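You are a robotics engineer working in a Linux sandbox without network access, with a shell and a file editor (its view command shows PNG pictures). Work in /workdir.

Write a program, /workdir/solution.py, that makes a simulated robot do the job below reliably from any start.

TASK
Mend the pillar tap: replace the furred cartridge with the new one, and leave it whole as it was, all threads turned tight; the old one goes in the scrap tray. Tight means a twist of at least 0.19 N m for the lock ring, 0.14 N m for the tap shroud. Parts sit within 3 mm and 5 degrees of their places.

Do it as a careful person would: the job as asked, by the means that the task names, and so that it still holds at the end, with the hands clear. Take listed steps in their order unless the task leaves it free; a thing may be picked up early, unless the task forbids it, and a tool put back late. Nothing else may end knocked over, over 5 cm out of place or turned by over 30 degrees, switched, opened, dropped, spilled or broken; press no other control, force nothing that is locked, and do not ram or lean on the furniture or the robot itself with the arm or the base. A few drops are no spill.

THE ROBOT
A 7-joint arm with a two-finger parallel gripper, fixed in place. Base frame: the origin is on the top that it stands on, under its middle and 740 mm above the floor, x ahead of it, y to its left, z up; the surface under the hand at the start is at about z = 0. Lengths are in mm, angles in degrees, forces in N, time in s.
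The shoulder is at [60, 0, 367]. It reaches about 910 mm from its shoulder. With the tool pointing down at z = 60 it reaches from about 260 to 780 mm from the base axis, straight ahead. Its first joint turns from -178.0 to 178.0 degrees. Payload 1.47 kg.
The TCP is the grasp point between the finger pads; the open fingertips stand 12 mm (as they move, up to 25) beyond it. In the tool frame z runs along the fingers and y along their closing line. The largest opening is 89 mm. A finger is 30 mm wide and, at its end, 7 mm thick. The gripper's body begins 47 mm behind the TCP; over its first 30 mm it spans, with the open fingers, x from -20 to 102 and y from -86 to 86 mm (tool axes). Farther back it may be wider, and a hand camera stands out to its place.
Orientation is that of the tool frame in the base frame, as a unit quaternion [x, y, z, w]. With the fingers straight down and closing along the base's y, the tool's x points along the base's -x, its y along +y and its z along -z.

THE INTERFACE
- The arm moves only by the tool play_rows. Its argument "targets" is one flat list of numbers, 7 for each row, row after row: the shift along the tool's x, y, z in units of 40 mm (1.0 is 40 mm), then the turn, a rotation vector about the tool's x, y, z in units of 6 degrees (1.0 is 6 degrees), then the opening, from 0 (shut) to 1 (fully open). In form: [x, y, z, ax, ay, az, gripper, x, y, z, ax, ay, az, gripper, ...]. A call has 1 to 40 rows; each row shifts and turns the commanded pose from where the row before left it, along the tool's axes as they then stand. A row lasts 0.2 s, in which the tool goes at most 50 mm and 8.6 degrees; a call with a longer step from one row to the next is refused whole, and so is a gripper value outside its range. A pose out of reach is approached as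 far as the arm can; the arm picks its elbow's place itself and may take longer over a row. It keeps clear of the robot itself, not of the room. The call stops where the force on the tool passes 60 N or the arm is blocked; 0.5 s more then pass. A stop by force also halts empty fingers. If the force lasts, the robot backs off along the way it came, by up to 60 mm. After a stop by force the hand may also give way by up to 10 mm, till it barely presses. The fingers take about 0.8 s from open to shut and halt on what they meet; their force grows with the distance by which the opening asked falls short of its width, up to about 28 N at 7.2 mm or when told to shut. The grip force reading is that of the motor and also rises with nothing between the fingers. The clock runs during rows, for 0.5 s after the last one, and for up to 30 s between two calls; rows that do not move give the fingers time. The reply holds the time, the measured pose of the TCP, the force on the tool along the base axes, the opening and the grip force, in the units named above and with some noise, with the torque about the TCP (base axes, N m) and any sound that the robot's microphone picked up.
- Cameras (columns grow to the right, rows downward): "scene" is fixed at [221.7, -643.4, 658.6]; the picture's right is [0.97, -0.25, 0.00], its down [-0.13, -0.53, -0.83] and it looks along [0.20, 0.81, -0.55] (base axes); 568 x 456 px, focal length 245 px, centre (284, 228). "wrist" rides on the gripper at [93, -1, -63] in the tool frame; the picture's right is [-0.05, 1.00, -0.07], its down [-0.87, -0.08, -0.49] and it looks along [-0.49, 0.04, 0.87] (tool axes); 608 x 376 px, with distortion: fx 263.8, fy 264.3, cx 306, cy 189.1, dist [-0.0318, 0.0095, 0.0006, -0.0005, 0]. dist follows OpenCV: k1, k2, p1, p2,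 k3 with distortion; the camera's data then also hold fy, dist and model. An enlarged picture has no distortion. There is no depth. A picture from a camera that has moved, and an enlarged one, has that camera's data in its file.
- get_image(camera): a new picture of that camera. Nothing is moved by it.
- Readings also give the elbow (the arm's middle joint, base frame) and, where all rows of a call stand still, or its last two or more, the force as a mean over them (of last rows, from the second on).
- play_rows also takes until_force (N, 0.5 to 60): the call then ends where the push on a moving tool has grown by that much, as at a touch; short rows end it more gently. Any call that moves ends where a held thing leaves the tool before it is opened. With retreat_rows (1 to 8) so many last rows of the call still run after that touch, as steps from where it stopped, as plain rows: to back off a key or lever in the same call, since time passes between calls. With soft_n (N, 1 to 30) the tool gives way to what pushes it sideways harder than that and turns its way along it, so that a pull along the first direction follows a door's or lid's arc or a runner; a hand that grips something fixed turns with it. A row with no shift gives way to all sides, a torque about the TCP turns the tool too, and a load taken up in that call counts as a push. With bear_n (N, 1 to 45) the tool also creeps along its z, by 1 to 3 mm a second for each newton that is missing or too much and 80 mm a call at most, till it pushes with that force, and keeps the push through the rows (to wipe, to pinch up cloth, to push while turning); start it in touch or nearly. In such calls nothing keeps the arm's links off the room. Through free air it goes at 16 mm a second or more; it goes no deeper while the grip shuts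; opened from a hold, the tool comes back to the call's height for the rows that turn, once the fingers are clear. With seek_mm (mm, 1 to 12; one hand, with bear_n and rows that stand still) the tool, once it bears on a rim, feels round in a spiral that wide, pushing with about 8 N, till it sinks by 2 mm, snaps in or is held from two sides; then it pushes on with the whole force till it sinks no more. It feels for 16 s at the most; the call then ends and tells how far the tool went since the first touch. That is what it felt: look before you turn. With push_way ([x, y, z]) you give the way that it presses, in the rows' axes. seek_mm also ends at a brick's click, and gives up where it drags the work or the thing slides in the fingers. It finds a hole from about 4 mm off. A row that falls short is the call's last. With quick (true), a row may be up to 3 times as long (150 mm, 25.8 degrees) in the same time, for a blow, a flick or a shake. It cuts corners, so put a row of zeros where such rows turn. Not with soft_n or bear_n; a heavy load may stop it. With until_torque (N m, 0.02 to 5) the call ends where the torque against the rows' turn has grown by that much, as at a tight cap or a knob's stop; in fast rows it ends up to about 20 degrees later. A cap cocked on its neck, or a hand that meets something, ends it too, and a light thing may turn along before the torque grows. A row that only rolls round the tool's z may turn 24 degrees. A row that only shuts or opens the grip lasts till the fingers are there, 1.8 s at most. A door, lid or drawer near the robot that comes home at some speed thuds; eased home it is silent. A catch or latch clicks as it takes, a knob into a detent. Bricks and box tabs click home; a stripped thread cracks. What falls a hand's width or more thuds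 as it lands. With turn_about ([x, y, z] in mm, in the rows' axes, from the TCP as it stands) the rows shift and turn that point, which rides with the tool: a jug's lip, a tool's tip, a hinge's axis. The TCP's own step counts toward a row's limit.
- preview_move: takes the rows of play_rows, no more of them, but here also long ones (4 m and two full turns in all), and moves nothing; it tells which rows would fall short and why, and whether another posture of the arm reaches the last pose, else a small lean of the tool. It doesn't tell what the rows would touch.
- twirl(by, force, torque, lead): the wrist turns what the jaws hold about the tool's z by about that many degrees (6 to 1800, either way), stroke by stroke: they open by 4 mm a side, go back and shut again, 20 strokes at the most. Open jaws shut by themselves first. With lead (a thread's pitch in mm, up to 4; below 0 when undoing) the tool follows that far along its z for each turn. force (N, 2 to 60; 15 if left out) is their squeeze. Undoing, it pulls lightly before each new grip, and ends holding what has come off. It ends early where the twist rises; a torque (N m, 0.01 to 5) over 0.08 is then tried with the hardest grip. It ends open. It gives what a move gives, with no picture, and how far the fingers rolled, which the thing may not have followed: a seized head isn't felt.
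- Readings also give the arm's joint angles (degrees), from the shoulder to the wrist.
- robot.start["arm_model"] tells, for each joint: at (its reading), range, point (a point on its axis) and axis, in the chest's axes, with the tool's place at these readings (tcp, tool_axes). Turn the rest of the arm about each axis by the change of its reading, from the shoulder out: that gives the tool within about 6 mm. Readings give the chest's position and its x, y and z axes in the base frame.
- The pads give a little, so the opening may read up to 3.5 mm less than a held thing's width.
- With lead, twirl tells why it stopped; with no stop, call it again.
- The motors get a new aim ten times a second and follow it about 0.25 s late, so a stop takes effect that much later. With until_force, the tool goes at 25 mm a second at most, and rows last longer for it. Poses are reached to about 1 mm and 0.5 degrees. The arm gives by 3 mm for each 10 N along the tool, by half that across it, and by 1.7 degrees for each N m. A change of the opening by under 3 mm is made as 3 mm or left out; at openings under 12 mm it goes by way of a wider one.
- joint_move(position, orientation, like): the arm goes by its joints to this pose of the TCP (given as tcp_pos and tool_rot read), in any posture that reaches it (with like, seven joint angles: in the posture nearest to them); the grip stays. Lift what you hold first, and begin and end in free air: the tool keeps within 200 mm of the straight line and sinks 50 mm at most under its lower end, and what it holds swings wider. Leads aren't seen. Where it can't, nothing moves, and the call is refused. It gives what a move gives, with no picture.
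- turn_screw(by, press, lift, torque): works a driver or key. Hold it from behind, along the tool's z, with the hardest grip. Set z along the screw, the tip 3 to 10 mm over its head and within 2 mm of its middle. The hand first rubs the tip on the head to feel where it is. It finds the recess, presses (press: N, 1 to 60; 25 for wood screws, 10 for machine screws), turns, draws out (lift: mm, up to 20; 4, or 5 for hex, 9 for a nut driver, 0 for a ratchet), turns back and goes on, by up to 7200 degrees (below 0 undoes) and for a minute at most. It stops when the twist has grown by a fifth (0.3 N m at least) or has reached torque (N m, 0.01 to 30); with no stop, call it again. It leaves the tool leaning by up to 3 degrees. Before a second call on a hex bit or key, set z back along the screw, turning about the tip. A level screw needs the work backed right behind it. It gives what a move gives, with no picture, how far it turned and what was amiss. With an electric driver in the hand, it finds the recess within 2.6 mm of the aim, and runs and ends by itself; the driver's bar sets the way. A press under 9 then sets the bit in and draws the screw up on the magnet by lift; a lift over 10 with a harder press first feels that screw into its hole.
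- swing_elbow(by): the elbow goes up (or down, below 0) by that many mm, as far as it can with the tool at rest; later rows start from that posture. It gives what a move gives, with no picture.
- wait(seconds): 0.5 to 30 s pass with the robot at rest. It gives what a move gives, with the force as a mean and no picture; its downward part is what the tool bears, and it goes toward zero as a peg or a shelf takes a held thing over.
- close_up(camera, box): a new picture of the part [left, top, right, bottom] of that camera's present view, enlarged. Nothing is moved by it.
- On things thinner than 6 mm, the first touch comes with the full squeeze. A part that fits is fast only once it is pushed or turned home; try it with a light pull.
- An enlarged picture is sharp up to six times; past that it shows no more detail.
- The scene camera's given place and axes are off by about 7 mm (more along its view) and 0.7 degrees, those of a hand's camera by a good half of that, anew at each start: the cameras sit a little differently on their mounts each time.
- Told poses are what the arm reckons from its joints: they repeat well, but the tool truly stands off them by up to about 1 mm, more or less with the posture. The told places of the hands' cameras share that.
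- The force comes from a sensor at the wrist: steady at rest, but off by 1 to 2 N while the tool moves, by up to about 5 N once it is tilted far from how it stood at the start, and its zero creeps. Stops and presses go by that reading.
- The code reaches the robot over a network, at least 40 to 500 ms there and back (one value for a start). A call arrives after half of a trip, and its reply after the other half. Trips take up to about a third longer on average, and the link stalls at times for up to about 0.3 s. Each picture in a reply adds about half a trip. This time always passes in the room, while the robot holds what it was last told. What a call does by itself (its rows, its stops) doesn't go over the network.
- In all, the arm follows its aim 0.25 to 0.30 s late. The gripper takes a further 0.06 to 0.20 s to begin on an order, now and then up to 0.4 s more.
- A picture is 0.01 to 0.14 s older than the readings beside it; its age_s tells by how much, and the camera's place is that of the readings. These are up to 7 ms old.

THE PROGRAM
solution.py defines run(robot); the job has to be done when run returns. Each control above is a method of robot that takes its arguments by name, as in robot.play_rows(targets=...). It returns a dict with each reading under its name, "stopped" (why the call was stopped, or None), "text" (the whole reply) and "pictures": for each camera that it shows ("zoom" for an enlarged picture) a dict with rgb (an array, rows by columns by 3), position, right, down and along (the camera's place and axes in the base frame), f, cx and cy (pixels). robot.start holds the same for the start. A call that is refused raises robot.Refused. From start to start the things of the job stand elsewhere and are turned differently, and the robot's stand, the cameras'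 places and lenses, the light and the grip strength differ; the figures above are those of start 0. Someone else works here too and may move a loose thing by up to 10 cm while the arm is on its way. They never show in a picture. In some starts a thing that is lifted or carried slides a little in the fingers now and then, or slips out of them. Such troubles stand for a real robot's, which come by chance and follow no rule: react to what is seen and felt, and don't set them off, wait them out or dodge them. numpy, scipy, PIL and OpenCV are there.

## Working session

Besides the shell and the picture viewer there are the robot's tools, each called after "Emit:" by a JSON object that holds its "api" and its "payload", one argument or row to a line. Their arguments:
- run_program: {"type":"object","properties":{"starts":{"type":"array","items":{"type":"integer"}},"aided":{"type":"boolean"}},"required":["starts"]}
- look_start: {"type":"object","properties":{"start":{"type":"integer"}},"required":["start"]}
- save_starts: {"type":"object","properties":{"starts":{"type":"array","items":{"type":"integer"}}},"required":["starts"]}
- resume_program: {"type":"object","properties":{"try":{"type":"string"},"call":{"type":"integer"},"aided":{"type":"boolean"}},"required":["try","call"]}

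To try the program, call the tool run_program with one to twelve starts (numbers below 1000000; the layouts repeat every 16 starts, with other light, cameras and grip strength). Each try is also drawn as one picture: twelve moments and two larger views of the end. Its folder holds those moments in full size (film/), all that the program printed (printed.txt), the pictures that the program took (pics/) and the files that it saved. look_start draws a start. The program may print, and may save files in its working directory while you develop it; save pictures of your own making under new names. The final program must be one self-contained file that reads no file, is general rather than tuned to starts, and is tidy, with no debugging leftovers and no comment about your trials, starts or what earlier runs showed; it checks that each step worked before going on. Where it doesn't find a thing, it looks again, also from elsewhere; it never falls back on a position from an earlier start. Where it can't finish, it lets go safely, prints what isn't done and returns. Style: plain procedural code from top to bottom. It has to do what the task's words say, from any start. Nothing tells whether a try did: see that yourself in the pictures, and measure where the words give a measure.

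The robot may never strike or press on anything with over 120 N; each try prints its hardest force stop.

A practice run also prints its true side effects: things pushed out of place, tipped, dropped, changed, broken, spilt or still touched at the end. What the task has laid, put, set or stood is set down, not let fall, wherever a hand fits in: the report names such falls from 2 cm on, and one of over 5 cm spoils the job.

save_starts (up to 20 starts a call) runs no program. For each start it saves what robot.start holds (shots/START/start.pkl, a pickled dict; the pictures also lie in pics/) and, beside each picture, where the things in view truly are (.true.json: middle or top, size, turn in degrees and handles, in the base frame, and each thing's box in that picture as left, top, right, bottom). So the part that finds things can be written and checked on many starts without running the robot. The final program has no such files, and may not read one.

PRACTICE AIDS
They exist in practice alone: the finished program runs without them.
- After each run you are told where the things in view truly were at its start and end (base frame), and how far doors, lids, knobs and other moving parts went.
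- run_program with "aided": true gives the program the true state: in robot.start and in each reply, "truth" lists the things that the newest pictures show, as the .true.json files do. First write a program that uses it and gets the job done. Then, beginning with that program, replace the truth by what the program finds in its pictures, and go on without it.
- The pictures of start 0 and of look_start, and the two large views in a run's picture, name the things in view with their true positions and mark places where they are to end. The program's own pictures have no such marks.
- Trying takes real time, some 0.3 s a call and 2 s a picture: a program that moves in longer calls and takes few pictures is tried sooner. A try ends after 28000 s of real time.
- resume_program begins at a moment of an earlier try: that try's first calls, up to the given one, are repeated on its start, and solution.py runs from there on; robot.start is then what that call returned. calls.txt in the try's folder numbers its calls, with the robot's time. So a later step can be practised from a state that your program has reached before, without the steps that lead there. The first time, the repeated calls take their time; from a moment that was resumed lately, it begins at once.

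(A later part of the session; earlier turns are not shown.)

```bash
cd /workdir && cat src/10_head.py src/20_geom.py src/30_arm.py src/40_pics.py
```

```text
"""Mend the pillar tap: take it apart, change the cartridge and put it together again.

Lengths are in mm and angles in degrees, in the base frame. The hand's "yaw" is the compass
direction in which its camera looks; its "lean" tips the fingers toward that direction.
"""
from types import SimpleNamespace

import cv2
import numpy as np
from scipy import ndimage
from scipy.optimize import least_squares
from scipy.spatial import cKDTree
from scipy.spatial.transform import Rotation

UP = np.array([0.0, 0.0, 1.0])
FULL_OPENING = 88.8
ARM_LENGTH, HAND_LENGTH = 714.0, 247.0
TAP_HEIGHT = 179.6
PITCH = 1.5
FIRM_TWIST = 0.34
GUARD = 8.0
WORKING_ROLL = 90
LEANS = (0, -8, 8, -16, 16, -24, 24, -32, -40)
STATIONS, BETWEEN_STATIONS = (144, 72, 0, -72, -144), (108, 36, -36, -108)
FORWARD, BACKWARD = 30, -60
SURE_LIKENESS, LEAST_LIKENESS = 0.52, 0.40

# The parts' shapes in a tap of TAP_HEIGHT. Heights count from a part's foot.
#   seat: how high the foot sits in the tap; draw: how far it has to rise to be free; tight: its thread's twist in N m
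#   body: cylinders (radius, from, to); rims: circular edges (radius, height)
#   holds, best first, and the holds when lying and upturned: (width, height of the pinch, its offset on the pads)
SHAPES = {
    "head": dict(seat=145.4, draw=22, tight=0, body=[(23.5, 1.8, 30), (22.3, 30, 33.2)],
                 rims=[(4.3, 2.3), (22.2, 0), (23.5, 1.5), (22.42, 33.2), (8, 34)],
                 holds=[(47.2, 10, 0)], lying=(47.2, 12, 4), upturned=[(47.2, 12, 0)]),
    "shroud": dict(seat=111.5, draw=12, tight=0.14, body=[(23, 0, 29), (21.7, 29, 32.7)],
                   rims=[(23, 0), (19.5, 0), (21.75, 31.8), (8.85, 32.7)],
                   holds=[(46.1, 10, 0)], lying=(46.1, 18, 0), upturned=[(46.1, 16, 0)]),
    "lock ring": dict(seat=121.0, draw=12, tight=0.19, body=[(18.35, 0, 15.25)],
                      rims=[(18.35, 0), (15, 0), (18.35, 15.25), (8.5, 15.25)],
                      holds=[(36.8, 7.5, 0)], lying=(36.8, 13, -6), upturned=[(36.8, 3, 2)]),
    "cartridge": dict(seat=101.0, draw=34, tight=0, body=[(9.2, 0, 9.65), (10.2, 9.65, 31.3), (7.5, 31.3, 46), (3.4, 46, 63.45)],
                      rims=[(9.2, 0), (10.2, 9.65), (10.2, 31.3), (7.5, 31.3), (7.5, 46), (3.4, 46), (3.4, 63.45)],
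                      holds=[(16, 39.5, 0), (7.6, 56, 0), (7.6, 56, 7), (7.6, 56, -7)], lying=(21, 26, 9), upturned=[]),
}


class Mishap(RuntimeError):
    """A step went wrong in a way that another attempt may mend."""


# ---------------------------------------------------------------- geometry

def wrap(angle):
    return (angle + 180.0) % 360.0 - 180.0


def heading(angle):
    return np.array([np.cos(np.radians(angle)), np.sin(np.radians(angle)), 0.0])


def compass(vector):
    return float(np.degrees(np.arctan2(vector[1], vector[0])))


def unit(vector):
    return vector / np.linalg.norm(vector, axis=-1, keepdims=True)


def at_height(point, z):
    return np.array([point[0], point[1], z], float)


def turned(vector):
    """The rotation matrix of a rotation vector in degrees."""
    return Rotation.from_rotvec(np.asarray(vector, float), degrees=True).as_matrix()


def turn_between(first, second):
    """The rotation vector, in the first frame's axes, that leads to the second frame."""
    return Rotation.from_matrix(first.T @ second).as_rotvec(degrees=True)


def hand_axes(yaw, lean=0.0):
    return turned(UP * yaw) @ np.diag([-1.0, 1.0, -1.0]) @ turned([0, -lean, 0])


def yaw_of(axes):
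    return compass(axes[:, 1]) - 90.0


def tip_length(opening):
    """How far the fingertips stand beyond the TCP at an opening."""
    return float(np.interp(opening, [0, 8, 21, 36, 46, 58, 71, 89], [24.6, 25.4, 25.8, 25.0, 24.0, 22.0, 18.9, 12.5]))


def project(view, points):
    """The pixels at which points show in a picture; far outside it for points behind the camera."""
    seen = (np.asarray(points, float) - view.position) @ view.axes
    depth = np.maximum(seen[..., 2:], 1e-3)
    return np.clip(seen[..., :2] / depth * view.f + view.centre, -9999, 9999)


def rays(view, pixels):
    flat = (np.asarray(pixels, float) - view.centre) / view.f
    return np.concatenate([flat, np.ones(flat.shape[:-1] + (1,))], -1) @ view.axes.T


def on_level(view, pixels, z):
    """Where the rays through pixels meet the level plane at height z."""
    ray = rays(view, pixels)
    return view.position + ray * (z - view.position[2]) / np.minimum(ray[..., 2:], -1e-3)


def within(view, pixels, margin=2):
    rows, columns = view.rgb.shape[:2]
    return ((pixels[..., 0] >= margin) & (pixels[..., 0] <= columns - 1 - margin)
            & (pixels[..., 1] >= margin) & (pixels[..., 1] <= rows - 1 - margin))


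def sample(image, pixels):
    """An image's values at any array of pixels, interpolated."""
    flat = pixels.reshape(-1, 2).astype(np.float32)
    padded = np.pad(flat, ((0, -len(flat) % 256), (0, 0))).reshape(-1, 256, 2)
    values = cv2.remap(image, padded, None, cv2.INTER_LINEAR, borderMode=cv2.BORDER_REPLICATE)
    return values.reshape((-1,) + image.shape[2:])[:len(flat)].reshape(pixels.shape[:-1] + image.shape[2:])


# ---------------------------------------------------------------- the arm

def require(condition, trouble):
    if not condition:
        raise Mishap(trouble)


def take_in(job, reply):
    """Keep the readings of a reply."""
    job.reply = reply
    job.position = np.array(reply["tcp_pos"], float)
    job.axes = Rotation.from_quat(reply["tool_rot"]).as_matrix()
    job.force = np.array(reply.get("mean force", reply["wrist_force"]), float)
    job.twist = reply["wrist_torque"][2]
    job.width = reply["width"]
    job.heard += str(reply.get("heard", ""))


def bearing(job, point):
    return compass(np.asarray(point)[:2] - job.shoulder[:2])


def wrist_turn(job, point, yaw):
    """How far the wrist is rolled from the middle of its range, for a yaw at a place."""
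    return wrap(yaw - bearing(job, point) - 180.0)


def yaw_for(job, point, roll):
    return wrap(bearing(job, point) + 180.0 + roll)


def near_side(job):
    """The sign of the wrist's present roll."""
    return 1 if wrist_turn(job, job.position, yaw_of(job.axes)) > 0 else -1


def play(job, steps, **options):
    """Play steps (a shift in mm and a turn in degrees, in tool axes). True if a stop ended them early."""
    for first in range(0, len(steps), 40):
        targets = []
        for step in steps[first:first + 40]:
            targets += [float(v) / 40 for v in step[:3]] + [float(v) / 6 for v in step[3:]]
            targets.append(float(np.clip(job.opening / FULL_OPENING, 0, 1)))
        take_in(job, job.robot.play_rows(targets=targets, **options))
        stop = job.reply["stopped"] or ""
        if job.held is not None:
            require("left the tool" not in stop and job.width > job.held.width - 3.5, f"the {job.held.name} slipped")
        require("out of reach" not in job.reply["text"], "a pose is out of the arm's reach")
        if stop:
            if "limit" in stop or not options:
                raise RuntimeError("the arm was " + stop)
            return True
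    return False


def rest(rows=3):
    return [np.zeros(6)] * rows


def path_between(job, start, end, count):
    """Points from one place to another, on a path that bends round the robot."""
    angles = bearing(job, start) + np.linspace(0, wrap(bearing(job, end) - bearing(job, start)), count)
    radii = np.linspace(*(np.linalg.norm((point - job.shoulder)[:2]) for point in (start, end)), count)
    return np.array([at_height(job.shoulder + heading(angle) * radius, z)
                     for angle, radius, z in zip(angles, radii, np.linspace(start[2], end[2], count))])


def steps_to(job, end, end_axes, stride=35.0):
    """The steps of a move to a pose, with the wrist rolling the way that its range allows."""
    start, start_axes = job.position, job.axes
    swing = (wrist_turn(job, end, yaw_of(end_axes)) - wrist_turn(job, start, yaw_of(start_axes))
             + wrap(bearing(job, end) - bearing(job, start)))
    tilt = turn_between(turned(UP * swing) @ start_axes, end_axes)
    length = np.linalg.norm(np.diff(path_between(job, start, end, 11), axis=0), axis=1).max() * 10
    count = int(np.ceil(max(1, length / stride, (abs(swing) + np.linalg.norm(tilt)) / 8.0)))
    frames = [turned(UP * swing * k / count) @ start_axes @ turned(tilt * k / count) for k in range(count + 1)]
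    shifts = np.diff(path_between(job, start, end, count + 1), axis=0)
    return [np.r_[a.T @ vector, turn_between(a, b)] for vector, a, b in zip(shifts, frames, frames[1:])]


def move(job, point, axes, stride=35.0):
    play(job, steps_to(job, point, axes, stride))


def shift(job, vector, stride=35.0, still=0, **options):
    """Shift the commanded pose by a vector in base axes, then stand still for some rows."""
    vector = np.asarray(vector, float)
    count = int(np.ceil(max(1, np.linalg.norm(vector) / stride)))
    return play(job, [np.r_[job.axes.T @ vector / count, 0, 0, 0]] * count + rest(still), **options)


def arrive(job, point, axes, **options):
    """Reach a pose exactly. The arm leaves out very small steps, so each correction ends with a step down."""
    for high, low in ((9.0, 6.0), (3.0, 0.0)):
        steps = steps_to(job, point + UP * high, axes)
        require(not play(job, steps + [np.r_[axes.T @ UP * (low - high), 0, 0, 0]], **options), "something is in the hand's way")


def rise(job, z, stride=35.0):
    if job.position[2] < z - 1:
        shift(job, UP * (z - job.position[2]), stride)


def set_jaws(job, opening):
    job.opening = opening
    play(job, rest(3))


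def take_posture(job, point, yaw):
    """Go to a high pose with the elbow up and the forearm unrolled."""
    like = [bearing(job, point), 0, 0, 110, 0, 70, -wrist_turn(job, point, yaw)]
    take_in(job, job.robot.joint_move(position=[float(v) for v in point], like=[float(v) for v in like],
                                      orientation=Rotation.from_matrix(hand_axes(yaw)).as_quat().tolist()))
    require(not job.reply["stopped"], "the arm was stopped while changing its posture")


def touch_down(job, depth, force=3.0):
    """Sink until something is met. The TCP's height there."""
    require(shift(job, -UP * depth, 1.5, until_force=force), "nothing was met on the way down")
    return job.position[2]


# ---------------------------------------------------------------- pictures

def camera_axes(picture):
    return Rotation.from_matrix(np.column_stack([picture["right"], picture["down"], picture["along"]])).as_matrix()


def mount(view, error):
    """Set a view's true place from its told one and the camera's error on its bracket."""
    view.position = view.told_position + view.told_axes @ error[:3]
    view.axes = view.told_axes @ turned(error[3:])
    return view


def as_view(picture, error):
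    """A picture without distortion, with its camera's data and its tint (log red and log blue over green)."""
    rgb = np.ascontiguousarray(picture["rgb"])
    f, centre = float(picture["f"]), np.array([picture["cx"], picture["cy"]], float) - 0.5
    if picture.get("dist") is not None:
        lens = np.array([[f, 0, centre[0]], [0, picture.get("fy", f), centre[1]], [0, 0, 1]])
        ideal = np.array([[f, 0, centre[0]], [0, f, centre[1]], [0, 0, 1]])
        rgb = cv2.undistort(rgb, lens, np.array(picture["dist"], float), None, ideal)
    light = np.log(cv2.GaussianBlur(rgb.astype(np.float32), (0, 0), 1.0) + 6)
    tint = light[..., ::2] - light[..., 1:2]
    view = SimpleNamespace(rgb=rgb, f=f, centre=centre, light=light, tint=tint, shade=np.dstack([light[..., 1], 2 * tint]),
                           told_position=np.array(picture["position"], float), told_axes=camera_axes(picture))
    return mount(view, error)


def look(job):
    return as_view(job.robot.get_image(camera="wrist")["pictures"]["wrist"], job.camera_error)


def look_closely(job, point, radius):
    """An enlarged wrist picture of a ball round a point."""
    whole = SimpleNamespace(told_position=job.position + job.axes @ job.camera.place,
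                            told_axes=job.axes @ job.camera.axes, f=job.camera.f, centre=job.camera.centre)
    mount(whole, job.camera_error)
    half = max(30.0, radius * whole.f / max(50.0, (point - whole.position) @ whole.axes[:, 2]))
    middle = np.clip(project(whole, point), 20, job.camera.size - 20)
    box = np.r_[np.maximum(middle - half, 0), np.minimum(middle + half, job.camera.size)]
    reply = job.robot.close_up(camera="wrist", box=[int(v) for v in box])
    return as_view(reply["pictures"]["zoom"], job.camera_error)


def blobs(mask, least):
    """The outlines of a mask's patches of at least so many pixels, largest first."""
    outlines, _ = cv2.findContours(mask.astype(np.uint8), cv2.RETR_EXTERNAL, cv2.CHAIN_APPROX_NONE)
    outlines = [line[:, 0].astype(np.float32) for line in outlines if cv2.contourArea(line) >= least]
    return sorted(outlines, key=cv2.contourArea, reverse=True)


def blue_dots(view, z):
    """Round blue patches that would be of the size of the head's dot at height z: (middle, rim pixels), best first."""
    blue = view.tint[..., 1] - view.tint[..., 0]
    bright = np.exp(view.light[..., 2]) - np.exp(view.light[..., 0])
    found = []
    for level in (15, 22, 32, 45, 62, 85, 115):
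        for line in blobs((bright > level) & (blue > 0.1), 20):
            flat = on_level(view, line, z)[:, :2].astype(np.float32)
            middle, sides, _ = cv2.fitEllipse(flat)
            radii = np.linalg.norm(flat - middle, axis=1)
            if 10 < min(sides) and max(sides) < 23 and radii.std() < 0.11 * radii.mean() and within(view, line).all():
                pixel = line.mean(0)
                inner, outer = (sample(bright, pixel + (line - pixel) * k) for k in (0.5, 1.6))
                contrast = np.median(inner) - np.percentile(outer, 80)
                if contrast > 15:
                    halfway = (np.median(inner) + np.median(outer)) / 2
                    found.append((contrast - 0.3 * abs(level - halfway), at_height(middle, z), line))
    found.sort(key=lambda dot: -dot[0])
    dots = []
    for _, middle, line in found:
        if all(np.linalg.norm(middle - other) > 12 for other, _ in dots):
            dots.append((middle, line))
    return dots


def blue_bases(view):
    """Blue patches on the wooden top that are of the size of the tap's base, likeliest first."""
    blue = view.tint[..., 1] - view.tint[..., 0]
    found = []
    for line in blobs(blue > 0.1, 60):
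        hull = cv2.convexHull(line)[:, 0]
        flat = on_level(view, hull, 15.0)[:, :2].astype(np.float32)
        around = np.median(sample(blue, hull.mean(0) + (hull - hull.mean(0)) * 1.4))
        middle, sides, _ = cv2.minAreaRect(flat)
        if 55 < min(sides) and max(sides) < 220 and around < -0.4:
            found.append((around, at_height(middle, 175.0)))
    return [middle for _, middle in sorted(found, key=lambda base: base[0])]


def edge_strength(view, points, across, gap):
    """How plainly a picture changes across edges at given points, from 0 to 1."""
    inner, outer = project(view, points - across * gap), project(view, points + across * gap)
    change = np.linalg.norm(sample(view.shade, inner) - sample(view.shade, outer), axis=-1) * within(view, inner)
    return change / (change + 0.3)


def bar_direction(views, origin, start, end, half_width, flat=False):
    """The compass direction of a rod or flat bar that stands out from an upright axis. Its ends are (radius, height)."""
    def strength(angles, gap):
        ways = np.array([heading(angle) for angle in angles])[:, None]
        radii, heights = np.linspace(start, end, 14).T[..., None]
        line = origin + ways * radii + UP * heights
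        total = 0
        for view in views:
            across = unit(np.cross(line[:, -1:] - line[:, :1], UP if flat else line - view.position))
            left, right = (edge_strength(view, line + across * side, across, gap).mean(1) for side in (half_width, -half_width))
            total = total + np.sqrt(left * right)
        return total

    rough = np.arange(-180.0, 180.0, 1.0)
    fine = rough[strength(rough, 1.0).argmax()] + np.arange(-2, 2, 0.2)
    return fine[strength(fine, 0.6).argmax()]


def lever_direction(job, views, top, axis=UP):
    """The compass direction of the lever of a head whose top is at a given point."""
    start, end = job.scale * np.array([[28, -9.5], [55, -7.7]]) * [1, axis[2]]
    return bar_direction(views, top, start, end, 3.85 * job.scale)
```

```bash
cd /workdir && cat src/50_find.py src/60_map.py src/65_room.py
```

```text
# ---------------------------------------------------------------- finding the tap

def in_reach(job, point, nearest, farthest):
    """The point, moved along its bearing into a range of distances from the shoulder."""
    way = at_height(point - job.shoulder, 0)
    return at_height(job.shoulder + unit(way) * np.clip(np.linalg.norm(way), nearest, farthest), point[2])


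def crossing(views, pixels):
    """The point nearest to the rays through one pixel of each view, and by how much they miss it."""
    ways = [unit(rays(view, pixel)) for view, pixel in zip(views, pixels)]
    across = [np.eye(3) - np.outer(way, way) for way in ways]
    point = np.linalg.solve(sum(across), sum(a @ view.position for a, view in zip(across, views)))
    return point, max(np.linalg.norm(a @ (point - view.position)) for a, view in zip(across, views))


def confirm_dot(job, guess):
    """Look for a blue dot from several sides. Its place, if it stands as high as the top of a tap."""
    spot = in_reach(job, at_height(guess, 340), 270, 660)
    side = near_side(job)
    earlier = []
    for roll in (60, 144, 10):
        move(job, spot, hand_axes(yaw_for(job, spot, roll * side)))
        view = look_closely(job, guess, 90)
        sightings = [(view, line.mean(0)) for _, line in blue_dots(view, guess[2])[:3]]
        for sighting in sightings:
            for other in earlier:
                point, miss = crossing(*zip(sighting, other))
                if miss < 9 and 135 < point[2] < 235:
                    return point
        earlier += sightings
    return None


def find_dot(job):
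    """The rough place of the blue dot on the tap's head. The hand looks round from close to the robot, clear of walls."""
    views = [as_view(job.robot.start["pictures"][camera], job.camera_error) for camera in ("wrist", "scene")]
    side = near_side(job)
    lookout = in_reach(job, at_height(job.position, 430), 310, 310)
    rise(job, 430)
    take_posture(job, lookout, yaw_for(job, lookout, 120 * side))
    for roll, lean in ((120, 10), (155, 15), (70, 0), (0, 0), (-70, 0), (-120, 10), (-155, 15), (-140, 25),
                       (-100, 20), (100, 20), (140, 25), (None, None)):
        guesses = [middle for middle, _ in blue_dots(views[0], 175.0)[:1]]
        for guess in guesses + [middle for view in views for middle in blue_bases(view)[:1]]:
            if 200 < np.linalg.norm((guess - job.shoulder)[:2]) < 760:
                dot = confirm_dot(job, guess)
                if dot is not None:
                    return dot
        require(roll is not None, "the tap was not found")
        move(job, lookout, hand_axes(yaw_for(job, lookout, roll * side), lean))
        views = [look(job)]


def fit_camera(job, sightings, dot, felt_height=None):
    """Find the camera's error on its bracket, and the dot's place, from sightings (view, pixel) of the dot."""
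    def misfit(values):
        gaps = [values[:3] / 4.0, values[3:6] / 0.4]
        for view, pixel in sightings:
            way = unit(rays(mount(view, values[:6]), pixel))
            gaps.append(np.cross(values[6:] - view.position, way) / 0.2)
        if felt_height is not None:
            gaps.append([(values[8] - felt_height) / 0.1])
        return np.concatenate(gaps)

    values = least_squares(misfit, np.r_[job.camera_error, dot], loss="soft_l1", f_scale=2.0).x
    job.camera_error = values[:6]
    for view, _ in sightings:
        mount(view, job.camera_error)
    return values[6:]


def sight_dot(job, sightings, dot):
    """Add a sighting of the dot from where the hand is. Gives the dot's place as it is now known."""
    view = look_closely(job, dot, 66)
    near = [middle for middle, _ in blue_dots(view, dot[2]) if np.linalg.norm(middle - dot) < 25]
    if near:
        sightings.append((view, project(view, near[0])))
    return fit_camera(job, sightings, dot) if len(sightings) >= 3 else dot


def go_round(job, top, rolls=STATIONS):
    """Carry the camera round the tap, high up, yielding a wide picture at each station."""
    for roll in near_side(job) * np.array(rolls):
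        spot = in_reach(job, top - heading(yaw_for(job, top, roll)) * 125 + UP * 215, 270, 635)
        roll = np.clip(roll + wrap(bearing(job, top) - bearing(job, spot)), -160, 160)
        move(job, spot, hand_axes(yaw_for(job, spot, roll)))
        play(job, rest(1))
        yield look(job)


def study_tap(job):
    """Find the tap's axis, height, size, lever and spout, and set the camera right on the way."""
    dot = job.survey_middle = find_dot(job)
    wide, sightings = [], []
    for view in go_round(job, dot):
        wide.append(view)
        dot = sight_dot(job, sightings, dot)
    side = near_side(job)
    for roll, ahead, aside, up in ((135, 0, 0, 45), (45, 35, 25, 60), (-45, 0, 0, 35), (-135, 35, -25, 60), (-90, 0, 0, 45)):
        yaw = yaw_for(job, dot, roll * side)
        move(job, dot + heading(yaw) * ahead + heading(yaw + 90) * aside + UP * up, hand_axes(yaw))
        play(job, rest(1))
        dot = sight_dot(job, sightings, dot)
    require(len(sightings) >= 6, "the tap's head was not seen well enough")
    set_jaws(job, 0)
    job.top = fit_camera(job, sightings, dot, touch_down(job, 40) - tip_length(0))
    rise(job, job.top[2] + 45)

    close = [view for view, _ in sightings]
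    ways = np.array([heading(angle) for angle in range(0, 360, 6)])
    job.scale = max(np.arange(0.88, 1.13, 0.004), key=lambda scale: sum(
        edge_strength(view, job.top - UP + ways * 22.42 * scale, ways, 0.5).mean() for view in close))
    job.foot = job.top - UP * TAP_HEIGHT * job.scale
    job.lever = lever_direction(job, close, job.top)
    job.spout = bar_direction(close, job.foot, job.scale * np.array([45, 96]), job.scale * np.array([105, 95]), 15.4 * job.scale, flat=True)
    job.survey = [mount(view, job.camera_error) for view in wide]


# ---------------------------------------------------------------- the table and what stands on it

def table_grid(job, middle, reach, step):
    offsets = np.arange(-reach, reach + step / 2, step)
    return at_height(middle, job.foot[2]) + np.stack(np.meshgrid(offsets, offsets, 0.0, indexing="ij"), -1)[:, :, 0]


def votes(views, masks, points):
    """In how many of the views each point shows inside that view's mask."""
    total = np.zeros(points.shape[:-1])
    for view, mask in zip(views, masks):
        pixels = project(view, points)
        total += sample(mask.astype(np.float32), pixels) * within(view, pixels)
    return total


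def is_red(tint, grey, wood):
    tint, wood = tint - grey, wood - grey
    return tint[..., 0] > max(0.36, wood[0] + 0.16) - 0.55 * np.minimum(tint[..., 1], 0)


def sort_colours(job, view):
    """Mark a wide picture's wood, brass and red, and what is bright enough to be judged."""
    pixels = project(view, [job.foot + heading(job.lever + angle) * radius
                            for angle in range(-100, 101, 5) for radius in range(90, 220, 10)])
    pixels = pixels[within(view, pixels)]
    wood = np.median(sample(view.tint, pixels), 0)
    view.lit = view.light.max(-1) > np.median(sample(view.light[..., 1], pixels)) - 0.65
    grey = np.median(view.tint[view.lit & (view.tint @ wood < 0.6 * wood @ wood)], 0)
    view.colours, view.red = (grey, wood), is_red(view.tint, grey, wood)
    tint, wood = view.tint - grey, wood - grey
    depth, hue = tint @ wood / (wood @ wood), tint @ unit(wood[::-1] * [-1, 1])
    patches, _ = ndimage.label(view.lit & (np.abs(hue) < 0.05 + 0.035 * depth) & (depth > 0.5) & (depth < 2.0))
    view.wood = (np.bincount(patches.ravel()) > 2500)[patches] & (patches > 0)
    view.brass = (tint[..., 1] < 1.25 * wood[1] - 0.22) & (tint[..., 0] < 0.1 - 0.55 * tint[..., 1])


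def tap_points(job):
    """Points on the outside of the stripped tap's base, pillar and spout; the room under the spout counts as solid."""
    points = np.moveaxis(np.mgrid[-132:133:2.0, -132:133:2.0, 1:132:2.0], 0, -1)
    radius, z = np.linalg.norm(points[..., :2], axis=-1), points[..., 2]
    front, side = np.abs(points @ heading(job.lever)), np.abs(points @ heading(job.lever + 90))
    along, across = points @ heading(job.spout), np.abs(points @ heading(job.spout + 90))
    base = (front < 42) & (side < 62) & (z < 44) | (front < 48) & (side < 80) & (z < 10)
    pillar = (radius < 24) & (z < 112) | (radius < 20) & (z < 121) | (radius < 16)
    solid = base | pillar | (along > 0) & (along < 128) & (across < 16.5) & (z < 102)
    return job.foot + points[solid & ~ndimage.binary_erosion(solid) & ((z > 98) | (z % 6 == 1))] * job.scale


def find_tray(job, views):
    """Places on the floor of the red tray, the middle first, and points on its rim. There are none if it does not show."""
    grid = table_grid(job, job.foot, 460, 4.0)
    red, wood = (votes(views, [getattr(view, mask) for view in views], grid + UP * 18) for mask in ("red", "wood"))
    patches, _ = ndimage.label(ndimage.binary_fill_holes((red > 1.5) & (red > wood)))
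    inside = ndimage.distance_transform_edt(patches > 0) * 4.0
    if inside.max() < 26:
        return np.zeros((2, 0, 3))
    tray = patches == patches.flat[inside.argmax()]
    floor = grid[tray & (inside > 24)] + UP * 4
    return floor[np.argsort(np.linalg.norm(floor - grid[tray].mean(0), axis=1))], grid[tray & (inside < 5)] + UP * 23


def from_tray(job, points):
    """How far points are from the inner part of the tray's floor."""
    return cKDTree(job.tray[:, :2]).query(points[..., :2])[0]


def brass_places(job, views):
    """Places where something slim and of brass may stand, the likeliest first."""
    grid, masks = table_grid(job, job.foot, 440, 4.0), [view.brass for view in views]
    score = sum(votes(views, masks, grid + UP * z) for z in (6, 16, 26, 36, 46)) / 5
    score = ndimage.gaussian_filter(score, 0.8) - 2 * ndimage.uniform_filter(score, 19)
    peaks = (score == ndimage.maximum_filter(score, 11)) & (score > 0.5)
    return grid[peaks][np.argsort(-score[peaks])]


def map_table(job, views):
    """Work out from wide pictures where the table is bare, where the tray is and what stands tall."""
    for view in views:
        sort_colours(job, view)
    job.grid = table_grid(job, job.foot, 480, 10.0)
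    cells = job.grid[:, :, None] + UP * np.arange(0, 290, 10.0)[:, None]
    wood = votes(views, [view.wood for view in views], cells)
    other = votes(views, [view.lit & ~view.wood for view in views], cells)
    job.bare = ndimage.distance_transform_edt(wood[:, :, 0] > 1.5) * 10.0
    hull = cv2.convexHull(np.argwhere(job.bare.T > 0).astype(np.int32))
    off_front = (cv2.fillConvexPoly(np.zeros(job.bare.shape), hull, 1) == 0) & ((job.grid - job.foot) @ heading(job.lever) > 0)
    covered = (job.bare < 15) & ~ndimage.binary_dilation(off_front, iterations=4) & (np.linalg.norm(job.grid - job.foot, axis=-1) > 95)
    lumps, _ = ndimage.label((wood < 0.5) & (other > 1.5) & covered[..., None])
    standing = np.isin(lumps, lumps[:, :, :3]) & (np.bincount(lumps.ravel()) > 60)[lumps] & (lumps > 0)
    standing &= ndimage.binary_dilation(standing[:, :, 8:].any(-1))[..., None]
    clutter = cells[standing & ~ndimage.binary_erosion(standing)]
    job.brass = brass_places(job, views)
    job.tray, rim = find_tray(job, views)
    job.clutter = np.concatenate([clutter[from_tray(job, clutter) > 45], rim])


def survey_again(job):
    """Map the table anew, from the stations of the first survey. Gives the pictures."""
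    rise(job, job.top[2] + 200)
    if job.held is None:
        job.opening = FULL_OPENING
    views = list(go_round(job, job.survey_middle))
    map_table(job, views)
    if not len(job.tray):
        map_table(job, views + list(go_round(job, job.top + UP * 30, BETWEEN_STATIONS)))
    return views


def resting(job, points):
    """The places under points on which a thing would rest: the table, the tray's floor or the tap's base."""
    offsets = (points - job.foot) / job.scale
    on_base = (np.abs(offsets @ heading(job.lever)) < 41) & (np.abs(offsets @ heading(job.lever + 90)) < 61)
    level = job.foot[2] + 43 * job.scale * on_base + 4 * (from_tray(job, points) < 22)
    return np.concatenate([points[..., :2], np.expand_dims(level, -1)], -1)


def changed_places(job):
    """The places where something has turned up since the first survey, the plainest first."""
    views = survey_again(job)
    grid, score = resting(job, table_grid(job, job.foot, 480, 3.0)), 0
    for view in views:
        first = min(job.survey, key=lambda old: np.linalg.norm(old.position - view.position))
        now, then = project(view, grid + UP * 12), project(first, grid + UP * 12)
        seen = within(view, now, 14) & within(first, then, 14)
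        change = sample(view.shade, now) - sample(first.shade, then)
        change = np.linalg.norm(change - np.median(change[seen], 0), axis=-1)
        score = score + seen * (change > 0.2) * sample(np.float32(view.brass | ~(view.wood | view.red)), now)
    score = ndimage.uniform_filter(score, 5)
    peaks = (score == ndimage.maximum_filter(score, 17)) & (score > 1.2)
    open_table = cKDTree(np.concatenate([job.grid[job.bare > 0], job.tray, [job.foot]])[:, :2])
    places = []
    for place in grid[peaks][np.argsort(-score[peaks])]:
        if open_table.query(place[:2])[0] < 60 and all(np.linalg.norm((place - other)[:2]) > 30 for other in places + [job.foot]):
            places.append(place)
    return places


# ---------------------------------------------------------------- room for the hand

def hand_boxes(job, opening):
    """Boxes (low corner, high corner) in tool axes that hold the fingers, links, body, wrist and camera."""
    half, eye = opening / 2, job.camera.place
    boxes = [(-15, 15, half + 8, 8, 26), (-15, 15, half + 14, -14, 8), (-16, 16, half + 32, -30, -14),
             (-16, 16, half + 52, -47, -30), (-22, 26, max(72, half + 45), -80, -47), (-60, 40, 55, -135, -75),
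             (-52, 52, 52, -310, -130)]
    boxes = [((back, -side, low), (front, side, high)) for back, front, side, low, high in boxes]
    return np.array(boxes + [((20, eye[1] - 22, -135), (eye[0] + 22, eye[1] + 22, eye[2] + 12))])


def on_tap(job, points):
    return np.linalg.norm((points - job.foot)[..., :2], axis=-1) < 30


def others(job, part):
    return [other for other in job.parts.values() if other is not part]


def obstacles(job, near, skip):
    """The points of all that stands near a place, but for one part and the pillar that it may sit on."""
    points = [job.tap, job.clutter[np.linalg.norm(job.clutter - skip.place - UP * 25, axis=1) > 30]]
    for part in others(job, skip):
        points.append(outline(part, part.place, part.axis, part.place + (1, 1, 999))[0])
        if part is job.head:
            points.append(part.place + heading(part.lever) * np.arange(20, 66, 4)[:, None] + UP * part.height)
    points = np.concatenate(points)
    return points[(np.linalg.norm((points - near)[:, :2], axis=1) < 330) & ~(on_tap(job, points) & on_tap(job, near))]


def in_sight(job, part, point, position, axes):
    """Whether the camera of a hand in a pose has a point on a part in its view, with nothing in between."""
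    way = unit(position + axes @ job.camera.place - point)
    offsets = obstacles(job, point, part) - point
    blocked = (offsets @ way > 20) & (np.linalg.norm(np.cross(offsets, way), axis=1) < 12)
    return way @ axes @ job.camera.axes[:, 2] < -0.87 and not blocked.any()


def room(job, points, point, axes, opening):
    """The least distance between the hand in a pose and some points; below zero if one of them lies inside it."""
    local, least = (points - point) @ axes, 99.0
    for low, high in hand_boxes(job, opening):
        beyond = np.maximum(low - local, local - high)
        least = (np.linalg.norm(np.maximum(beyond, 0), axis=1) + np.minimum(beyond.max(1), 0)).min(initial=least)
    return least


def reachable(job, point, axes):
    wrists = np.array([point, at_height(point, job.cruise)]) - axes[:, 2] * HAND_LENGTH - job.shoulder
    return np.linalg.norm(wrists, axis=1).max() < ARM_LENGTH and np.linalg.norm(wrists[0, :2]) > 225


def grip_point(part, place, axes):
    """Where the TCP is when the hand holds a part that rests at a place, with the fingers' corners above that place."""
    axis, tip = axes @ part.stance, tip_length(part.width)
    point = foot_of(part, place, axis) + axis * part.pinch - axes @ [part.aside, 0, tip - 5]
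    return at_height(point, max(point[2], place[2] + 1.5 + np.abs(axes[2]) @ [15, 0, tip]))


def best_pose(job, part, place, lean, yaws=None):
    """The hand's axes that leave it most room when it holds a part at a place: (room, axes)."""
    points, best = obstacles(job, place, part), (-99.0, None)
    for yaw in [yaw_for(job, place, roll) for roll in range(-150, 151, 10)] if yaws is None else yaws:
        axes = hand_axes(yaw, lean)
        point, roll = grip_point(part, place, axes), wrist_turn(job, place, yaw)
        free_wrist = 75 < abs(roll) < 125 and np.linalg.norm((place - job.shoulder)[:2]) > 420
        if (free_wrist if lean in (FORWARD, BACKWARD) else abs(roll) < 156) and reachable(job, point, axes):
            gap = min(30.0, room(job, points, point, axes, part.opening)) - abs(roll - WORKING_ROLL) / 200
            best = max(best, (gap, axes), key=lambda option: option[0])
    return best


def setting_lean(part):
    """The hand's lean for setting a held part down. One that was taken leaning FORWARD is given a quarter turn."""
    return BACKWARD if part.lean == FORWARD else part.lean


def free_spot(job, part):
    """A bare spot near the tap on which to set a part, and the hand's axes for it. A fallen part gets more room."""
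    fallen = part.stance[2] > -0.7
    distance = np.linalg.norm((job.grid - job.shoulder)[..., :2], axis=-1)
    spots = job.grid[(job.bare > 45) & (distance > (450 if fallen else 310)) & (distance < 640)]
    taken = cKDTree(np.concatenate([obstacles(job, job.foot + (40, 0, 0), part), job.clutter])[:, :2])
    gaps = taken.query(spots[:, :2])[0]
    cost = np.linalg.norm(spots - in_reach(job, job.foot + heading(job.lever) * 120, 450, 520), axis=1)
    cost += 5 * np.maximum(0, (150 if fallen else 100) - gaps)
    for spot in spots[np.argsort(cost)][::3]:
        if np.linalg.norm((obstacles(job, spot, part) - spot)[:, :2], axis=1).min(initial=99.0) > (78 if part is job.head else 55):
            gap, axes = best_pose(job, part, spot, setting_lean(part))
            if gap > 25:
                return spot, axes
    raise RuntimeError(f"there is no free spot for the {part.name}")


def tray_spot(job, part):
    """A spot in the tray on which to set a held part, and the hand's axes for it. None if there is none."""
    for spot in job.tray[::6]:
        gap, axes = best_pose(job, part, spot, setting_lean(part))
        if gap > 6 and from_tray(job, spot + np.outer([-0.5, 0.5], axes @ part.stance) * part.height).max() < 8:
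            return spot, axes
    return None


def lookout_for(job, point):
    """A place over a point, or nearer to the tap, where the hand can turn round clear of walls and other tall things."""
    tall = cKDTree(job.clutter[job.clutter[:, 2] > job.cruise - 45, :2])
    spots = np.linspace(in_reach(job, at_height(point, job.cruise), 290, 650), at_height(job.foot, job.cruise), 30)
    return spots[np.minimum(tall.query(spots[:, :2])[0], 130).argmax()]


def travel(job, point, axes):
    """Go to a pose over a point, high enough to pass over all that stands on the way."""
    passed = cKDTree(path_between(job, job.position, point, 30)[:, :2]).query(job.clutter[:, :2])[0] < 60
    height = max(job.cruise, job.clutter[passed, 2].max(initial=0.0) + 75)
    rise(job, height, 25)
    if abs(job.reply["joint angles"][4]) > 110:
        rise(job, job.cruise + 150, 25)
        take_posture(job, in_reach(job, job.position, 300, 600), yaw_for(job, job.position, WORKING_ROLL * near_side(job)))
    move(job, at_height(point, height), axes, 25)
```

```bash
cd /workdir && cat src/70_parts.py src/90_run.py
```

```text
# ---------------------------------------------------------------- seeing the parts

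def use_hold(part, hold, lean=0, way=UP):
    """Choose where the fingers take a part and how they lean. Its top points the given way when the hand's yaw is zero."""
    (part.width, part.pinch, part.aside), part.lean, part.stance = hold, lean, way @ hand_axes(0, lean)
    part.grip, part.opening = part.pinch + tip_length(part.width) - 5, part.width + 13


def new_part(job, name, shape):
    part = SimpleNamespace(**{key: np.multiply(value, job.scale) for key, value in SHAPES[shape].items()})
    part.name, part.tight, part.seat = name, SHAPES[shape]["tight"], job.foot + UP * part.seat
    part.place, part.axis, part.lever = part.seat, UP, job.lever
    part.radius, part.height = part.body[:, 0].max(), part.body[-1, 2]
    use_hold(part, part.holds[0])
    return part


def foot_of(part, place, axis):
    """The foot of a part that stands, lies or is upturned with its middle over a place."""
    return place + UP * (part.height / 2 if abs(axis[2]) > 0.5 else part.radius) - axis * part.height / 2


def outline(part, place, axis, eye):
    """Points on the edges that a round part shows to an eye, and the directions across these edges as it sees them."""
    foot = foot_of(part, place, axis)
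    side = unit(np.cross(axis, eye - foot))
    points, along = [], []
    for radius, z in part.rims:
        angles = np.linspace(0, 2 * np.pi, int(8 + radius), endpoint=False)[:, None]
        out = np.cross(side, axis) * np.cos(angles) + side * np.sin(angles)
        points.append(foot + axis * z + out * radius)
        along.append(np.cross(axis, out))
    for radius, low, high in part.body:
        for out in (side, -side):
            points.append(foot + axis * np.arange(low + 2, high - 1, 4)[:, None] + out * radius)
            along.append(np.tile(axis, (len(points[-1]), 1)))
    points, along = np.concatenate(points), np.concatenate(along)
    sight = unit(eye - points)
    path = (points - foot)[:, None] + sight[:, None] * np.geomspace(1, 60, 14)[:, None]
    height, distance = path @ axis, np.linalg.norm(np.cross(path, axis), axis=-1)
    hidden = np.any([(distance < radius - 0.2) & (height > low) & (height < high) for radius, low, high in part.body], (0, 2))
    return points[~hidden], unit(np.cross(along, sight))[~hidden]


def likeness(views, part, places, axis, gap):
    """How well a part's outline meets the pictures' edges, for each of some places."""
    total, middle = 0, places.mean(0)
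    for view in views:
        points, across = outline(part, middle, axis, view.position)
        total = total + edge_strength(view, points + (places - middle)[:, None], across, gap).mean(1)
    return total / len(views)


def best_fit(views, part, places, axes, gap):
    """The best of some places and axes for a part: (likeness, place, axis)."""
    places = places.reshape(-1, 3)
    scores = np.array([likeness(views, part, places, axis, gap) for axis in axes])
    axis, place = np.unravel_index(scores.argmax(), scores.shape)
    return scores.max(), places[place], axes[axis]


def fit_loose(job, views, part, near):
    """How a part rests near a place, be it upright, upturned or on its side: (likeness, place, axis)."""
    sideways, fits = [heading(angle) for angle in range(0, 360, 9)], []
    for axes in [[UP], sideways[:20], sideways[20:]] + [[-UP]] * len(part.upturned):
        place = near
        for reach, step, gap, turn in ((24, 2.0, 1.4, 3), (2, 0.5, 0.8, 1), (0.6, 0.15, 0.5, 0)):
            _, place, axis = fit = best_fit(views, part, resting(job, table_grid(job, place, reach, step)), axes, gap)
            axes = [turned(UP * turn * k) @ axis for k in range(-2, 3)][:len(axes)]
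        fits.append(fit)
    return max(fits, key=lambda fit: fit[0])


def fit_on_tap(views, part):
    """How high a part sits on the tap: (likeness, place, axis)."""
    _, place, _ = best_fit(views, part, part.seat + np.mgrid[-6:7:1.5, -6:7:1.5, -1:37:1.0].T, [UP], 1.0)
    return best_fit(views, part, place + np.mgrid[-1:1.1:0.25, -1:1.1:0.25, -1.5:1.6:0.25].T, [UP], 0.5)


def sight_part(job, part, near):
    """Look at a place from three sides for a part. Gives its likeness, place, axis and lever there."""
    middle = part.seat + UP * part.height if on_tap(job, near) else resting(job, near) + UP * 18
    poses, views = [], []
    for roll in near_side(job) * np.arange(150, -151, -30):
        spot = lookout_for(job, near) - heading(yaw_for(job, near, roll)) * 25
        poses.append((spot, hand_axes(yaw_for(job, spot, roll))))
    poses = [pose for pose in poses if in_sight(job, part, middle, *pose)] or poses
    for share in (0.1, 0.5, 0.9):
        travel(job, *poses[int(share * len(poses))])
        play(job, rest(1))
        views.append(look_closely(job, middle, 65))
    score, place, axis = fit_on_tap(views, part) if on_tap(job, near) else fit_loose(job, views, part, near)
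    top = foot_of(part, place, axis) + axis * part.rims[-1, 1]
    dotted = any(np.linalg.norm(dot - top) < 8 for view in views for dot, _ in blue_dots(view, top[2]))
    if axis[2] > 0.5 and dotted != (part is job.head):
        score *= 0.75
    if not on_tap(job, near) and min(np.linalg.norm(other.place - place) for other in others(job, part)) < 15:
        score = 0.0
    return score, place, axis, lever_direction(job, views, top, axis) if part is job.head else 0.0


def locate(job, part):
    """Find a part: where it was last, else on the tap or wherever the table has changed."""
    best = sight_part(job, part, part.place)
    if best[0] < SURE_LIKENESS:
        places = changed_places(job) + list(job.brass[:3] if part is job.new else [])
        known = cKDTree(np.concatenate([job.clutter, job.tap, [other.place + UP * 30 for other in others(job, part)]]))
        places.sort(key=lambda place: known.query(place + UP * 30)[0] < 25)
        for place in places[:2] + [job.foot] + places[2:8]:
            best = max(best, sight_part(job, part, place), key=lambda sighting: sighting[0])
            if best[0] >= SURE_LIKENESS:
                break
    require(best[0] >= LEAST_LIKENESS, f"the {part.name} is not to be seen")
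    _, part.place, part.axis, part.lever = best


def still_there(job, part):
    """Whether a part still shows where it was found, as far as the camera can tell from here."""
    if not in_sight(job, part, part.place + UP * part.radius, job.position, job.axes):
        return True
    view = look_closely(job, part.place + UP * part.radius, 50)
    score, place, _ = best_fit([view], part, part.place + np.mgrid[-8:8.1:0.5, -8:8.1:0.5, 0:1].T, [part.axis], 0.6)
    return score > LEAST_LIKENESS and np.linalg.norm(place - part.place) < 3


def tray_shows(job, spot):
    """Whether the tray's red shows all round a spot."""
    view = look_closely(job, spot, 50)
    pixels = project(view, [spot + heading(angle) * 19 for angle in range(0, 360, 10)])
    return is_red(sample(view.tint, pixels), *np.median([old.colours for old in job.survey], 0)).mean() > 0.6


# ---------------------------------------------------------------- the job

def new_job(robot):
    start, picture = robot.start, robot.start["pictures"]["wrist"]
    job = SimpleNamespace(robot=robot, heard="", held=None, opening=FULL_OPENING, camera_error=np.zeros(6))
    take_in(job, start)
    job.shoulder = np.array(start["chest position"]) + np.array(start["arm_model"]["point"][1])
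    job.camera = SimpleNamespace(place=job.axes.T @ (picture["position"] - job.position), axes=job.axes.T @ camera_axes(picture),
                                 f=picture["f"], centre=np.array([picture["cx"], picture["cy"]]),
                                 size=np.array(picture["rgb"].shape[1::-1]))
    return job


def list_parts(job):
    job.parts = {name: new_part(job, name, name) for name in ("head", "shroud", "lock ring")}
    job.parts.update({name: new_part(job, name, "cartridge") for name in ("furred cartridge", "new cartridge")})
    job.head, _, job.ring, job.old, job.new = job.parts.values()
    job.new.place = at_height(job.brass[0], job.foot[2])


def study(job):
    """Find the tap, the tray and the new cartridge. A touch on the table tells the tap's size better than pictures do."""
    study_tap(job)
    job.cruise, job.tap = job.foot[2] + 245, tap_points(job)
    map_table(job, job.survey)
    if not len(job.tray) or not len(job.brass):
        rise(job, job.top[2] + 200)
        map_table(job, job.survey + list(go_round(job, job.top + UP * 30, BETWEEN_STATIONS)))
    require(len(job.tray), "the scrap tray was not found")
    require(len(job.brass), "the new cartridge was not found")
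    list_parts(job)
    spot, axes = free_spot(job, job.ring)
    travel(job, spot, axes)
    arrive(job, spot + UP * (tip_length(0) + 10), axes, until_force=GUARD)
    job.foot[2] = job.grid[..., 2] = touch_down(job, 22) - tip_length(0)
    job.scale = (job.top[2] - job.foot[2]) / TAP_HEIGHT
    list_parts(job)
    rise(job, job.cruise)


def recover(job, part):
    """After a mishap, keep a part that still hangs in the fingers and let go of one that the tap holds."""
    held, job.held = job.held, None
    play(job, rest(5))
    if held is not None:
        part.place = at_height(job.position, job.foot[2])
    if held is not None and job.width > 3 and not (on_tap(job, job.position) and proud(job, part) < 9):
        job.held, part.width = held, job.width
    else:
        let_go(job, part)


def carry(job, part, deliver):
    """Take up a part and deliver it. One that is held awkwardly is set down and taken anew, and so after a mishap."""
    mishaps = 0
    for attempt in range(16):
        try:
            if job.held is not None:
                park(job, part)
            if attempt or not on_tap(job, part.place):
                locate(job, part)
            axes = choose_hold(job, part)
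            pick_up(job, part, axes)
            if deliver is park or ready(job, part, axes):
                deliver(job, part)
                return
        except Mishap as mishap:
            mishaps += 1
            recover(job, part)
            if mishaps > 5:
                raise
            print("Trying again, as", mishap)
    raise RuntimeError(f"the {part.name} could not be taken the right way")


def withdraw(job):
    """Set down what is still in the fingers and take the hand clear."""
    try:
        if job.held is not None:
            park(job, job.held)
    except (RuntimeError, job.robot.Refused):
        job.held = None
        shift(job, -UP * job.position[2], 5, until_force=3)
        set_jaws(job, job.width + 13)
    rise(job, 340)


def run(robot):
    job = new_job(robot)
    steps = [("take off the head", "head", park),
             ("unscrew the shroud", "shroud", park),
             ("unscrew the lock ring", "lock ring", park),
             ("put the furred cartridge in the scrap tray", "furred cartridge", scrap),
             ("push in the new cartridge", "new cartridge", push_in),
             ("screw the lock ring tight", "lock ring", screw_on),
             ("screw the shroud tight", "shroud", screw_on),
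             ("snap on the head", "head", snap_on)]
    try:
        study(job)
        while steps:
            _, name, deliver = steps[0]
            carry(job, job.parts[name], deliver)
            steps.pop(0)
        print("The tap is mended.")
    except (RuntimeError, robot.Refused) as trouble:
        print(f"Stopped, as {trouble}. Not done: {'; '.join(step for step, _, _ in steps)}.")
    try:
        withdraw(job)
    except (RuntimeError, robot.Refused) as trouble:
        print(f"The hand could not be taken clear, as {trouble}.")
```

```bash
cd /workdir && cat src/80_work.py
```

```text
# ---------------------------------------------------------------- gripping

def grasp(job, part):
    play(job, rest(3))
    job.tare = job.force
    set_jaws(job, 0)
    require(abs(job.width - part.width) < 2.5, f"the {part.name} is not in the fingers")
    job.held = part


def let_go(job, part):
    job.held = None
    set_jaws(job, part.opening)


def grip_options(job, part):
    """The ways to take a part as it rests, best first: the arguments of use_hold, then the hand's yaws or None for any."""
    if abs(part.axis[2]) < 0.5:
        by_ends = [(part.height, part.height / 2, aside) for aside in (0, 9, -9)]
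        ways = [(part.lying, FORWARD, 180)] + [(part.lying, lean, turn) for lean in LEANS for turn in (180, 0)]
        ways += [(hold, lean, turn) for lean in LEANS for hold in by_ends for turn in (90, -90)]
        return [(hold, lean, heading(turn), [compass(part.axis) - turn]) for hold, lean, turn in ways]
    if part.axis[2] < 0:
        yaws = part.lever + np.arange(150, 211, 10) if part is job.head else None
        return [(part.upturned[0], lean, -UP, yaws) for lean in (FORWARD,) + LEANS]
    choices = [None]
    if part is job.head:
        choices = [[part.lever + end + turn] for turn in (0, -12, 12, -24, 24, -36, 36) for end in (180, 0)]
    elif part.tight and on_tap(job, part.place):
        choices = [[yaw_for(job, job.foot, -WORKING_ROLL)]]
    return [(hold, lean, UP, yaws) for lean in LEANS for hold in part.holds for yaws in choices]


def ready(job, part, axes):
    """Whether a part that is taken by its chosen hold, with the hand in these axes, can go straight to where it belongs."""
    if part is job.old:
        return tray_spot(job, part) is not None
    if part is job.head and abs(wrist_turn(job, job.foot, job.lever - part.lever + yaw_of(axes))) > 152:
        return False
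    return part.stance[2] < -0.999 and part.pinch == part.holds[0, 1]


def choose_hold(job, part):
    """Choose how to take a part, if possible with room to spare and so that it is ready for its place. Gives the hand's axes."""
    options = []
    for *hold, yaws in grip_options(job, part):
        use_hold(part, *hold)
        gap, axes = best_pose(job, part, part.place, part.lean, yaws)
        if gap > 8 and ready(job, part, axes):
            return axes
        options.append((min(gap, 8), axes, hold))
    gap, axes, hold = max(options, key=lambda option: option[0])
    require(gap > -4, f"the hand cannot get at the {part.name}")
    use_hold(part, *hold)
    return axes


# ---------------------------------------------------------------- taking parts up

def ease(job, step):
    """Take a step along the tap's axis, giving way to the sideways force. The force along the axis after it."""
    shift(job, UP * step + at_height(np.clip(0.2 * (job.force - job.tare), -1, 1), 0), still=2)
    return job.force[2] - job.tare[2]


def pull_out(job, part):
    top = job.position[2] + part.draw
    for _ in range(40):
        require(ease(job, 2.5) > -55, f"the {part.name} sits too fast")
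        if job.position[2] > top:
            return
    raise Mishap(f"the {part.name} does not come out")


def roll_hand(job, angle, step, lead=0.0, **options):
    """Roll the hand about its own axis, clockwise from above for positive angles, following a thread's lead."""
    count = int(np.ceil(abs(angle) / step))
    return play(job, [np.array([0, 0, lead / 360, 0, 0, 1]) * angle / count] * count, **options)


def regrip(job, part, roll, height):
    """Let go of a part on the tap, roll the wrist back and take hold again."""
    let_go(job, part)
    arrive(job, at_height(job.foot, height), hand_axes(yaw_for(job, job.foot, roll)))
    grasp(job, part)


def unscrew(job, part):
    """Undo a held part by half turns, until it follows a light pull."""
    height = job.position[2]
    for _ in range(14):
        roll_hand(job, -10, 2, PITCH)
        roll_hand(job, -170, 14, PITCH)
        height += PITCH / 2
        if all(ease(job, 2.0) > -2.5 for _ in range(3)):
            return
        regrip(job, part, -WORKING_ROLL, height)
    raise Mishap(f"the {part.name} does not come off its thread")


def pick_up(job, part, axes):
    point = grip_point(part, part.place, axes)
    job.opening = part.opening
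    travel(job, point, axes)
    if not on_tap(job, part.place):
        arrive(job, point + UP * 40, axes, until_force=GUARD)
        require(still_there(job, part), f"the {part.name} is no longer where it was")
    arrive(job, point, axes, until_force=GUARD)
    grasp(job, part)
    part.lever_in_hand = part.lever - yaw_of(job.axes)
    if not on_tap(job, part.place):
        rise(job, job.position[2] + 30, 15)
        return
    if part.tight and part.place[2] < part.seat[2] + 7:
        unscrew(job, part)
    pull_out(job, part)


# ---------------------------------------------------------------- setting parts down

def set_down(job, part, spot, axes):
    """Lower a part that hangs over a spot until it touches, and let go."""
    arrive(job, grip_point(part, spot, axes) + UP * 32, axes, until_force=GUARD)
    touch_down(job, 44)
    let_go(job, part)
    part.place, part.axis, part.lever = spot, axes @ part.stance, yaw_of(job.axes) + part.lever_in_hand
    rise(job, job.cruise, 25)


def park(job, part):
    spot, axes = free_spot(job, part)
    travel(job, grip_point(part, spot, axes), axes)
    set_down(job, part, spot, axes)


def scrap(job, part):
    for _ in range(3):
        pose = tray_spot(job, part)
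        require(pose is not None, "the tray is out of reach")
        spot, axes = pose
        travel(job, grip_point(part, spot, axes), axes)
        arrive(job, grip_point(part, spot, axes) + UP * 55, axes, until_force=GUARD)
        if tray_shows(job, spot):
            set_down(job, part, spot, axes)
            if tray_shows(job, spot):
                return
        survey_again(job)
        require(job.held is not None, f"the {part.name} is not in the tray")
    raise Mishap("the tray is not where it was seen")


# ---------------------------------------------------------------- fitting parts to the tap

def proud(job, part):
    """How far a held part stands above its seat, if it has not slid in the fingers."""
    return job.position[2] - part.grip - part.seat[2]


def slid(job, part):
    """How far a held part has slid toward the fingertips, going by a picture."""
    slides = np.arange(-3, 18, 0.25)
    places = job.position + job.axes[:, 2] * (part.grip + slides[:, None])
    return slides[likeness([look_closely(job, places[0] + UP * part.height / 3, 45)], part, places, UP, 0.7).argmax()]


def lower_on(job, part, yaw, allowance):
    """Lower a held part onto the tap, feeling for the way where it catches. Gives how far above its seat it rests."""
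    point = part.seat + UP * (part.grip + 60)
    travel(job, point, hand_axes(yaw))
    arrive(job, point, hand_axes(yaw), until_force=GUARD)
    play(job, rest(3))
    job.tare, job.heard, part.place = job.force, "", part.seat
    for _ in range(4):
        touch_down(job, proud(job, part) + 6, 4.0)
        height = proud(job, part) - slid(job, part)
        if min(height, proud(job, part)) < allowance:
            return min(height, allowance)
        play(job, rest(10), bear_n=6, seek_mm=3)
        shift(job, UP * 2)
    raise Mishap(f"the {part.name} does not go down into its place")


def check_seated(job, part, allowance):
    """Let go of a part on the tap and see that it stands no more than an allowance above its seat."""
    let_go(job, part)
    score, place, _, part.lever = sight_part(job, part, job.foot)
    offset = place - part.seat
    require(score > LEAST_LIKENESS and offset[2] < allowance and np.linalg.norm(offset[:2]) < 2.5, f"the {part.name} is not in its seat")


def push_in(job, part):
    lower_on(job, part, yaw_for(job, job.foot, WORKING_ROLL), 27.5 * job.scale)
    require(any(ease(job, -2.5) > 40 for _ in range(30)) and proud(job, part) < 1, f"the {part.name} does not go into its socket")
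    while ease(job, 2.0) > 6:
        pass
    check_seated(job, part, 2.0)


def tighten(job, part):
    """Turn on in small steps. True once the thread stands firm, or the pads keep slipping at more than its twist."""
    twists = []
    while wrist_turn(job, job.foot, yaw_of(job.axes)) > -150 and (len(twists) < 4 or max(twists[-4:]) > 0.06):
        roll_hand(job, 1.5, 1.5)
        twists.append(job.twist)
        if job.twist > FIRM_TWIST or len(twists) >= 45 and np.median(twists[-15:]) > part.tight + 0.01:
            return True
    return False


def screw_on(job, part):
    high = lower_on(job, part, yaw_for(job, job.foot, WORKING_ROLL), 7.5)
    for stroke in range(20):
        regrip(job, part, WORKING_ROLL, part.seat[2] + part.grip + max(0, high - stroke * PITCH / 2))
        if roll_hand(job, 180, 10, bear_n=4, until_torque=0.12) and tighten(job, part):
            check_seated(job, part, 2.0)
            return
    raise Mishap(f"the {part.name} does not come tight")


def snap_on(job, part):
    """Put the head on with its lever as it was, and press it home with the shut fingertips."""
    lower_on(job, part, job.lever - part.lever_in_hand, 4.0)
    check_seated(job, part, 3.5)
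    require(abs(wrap(part.lever - job.lever)) < 2.5, "the lever does not point as it did")
    set_jaws(job, 0)
    travel(job, job.top, job.axes)
    arrive(job, job.top + UP * (tip_length(0) + 10), job.axes, until_force=GUARD)
    play(job, rest(3))
    job.tare = job.force
    touch_down(job, 16)
    while "snap" not in job.heard and ease(job, -1.5) < 48:
        pass
    rise(job, job.top[2] + tip_length(0) + 22)
    require("snap" in job.heard or touch_down(job, 28) < job.top[2] + tip_length(0) + 0.7, "the head does not snap on")
    rise(job, job.cruise)
    check_seated(job, part, 2.0)
    require(abs(wrap(part.lever - job.lever)) < 4.0, "the lever turned as the head was pressed on")
```

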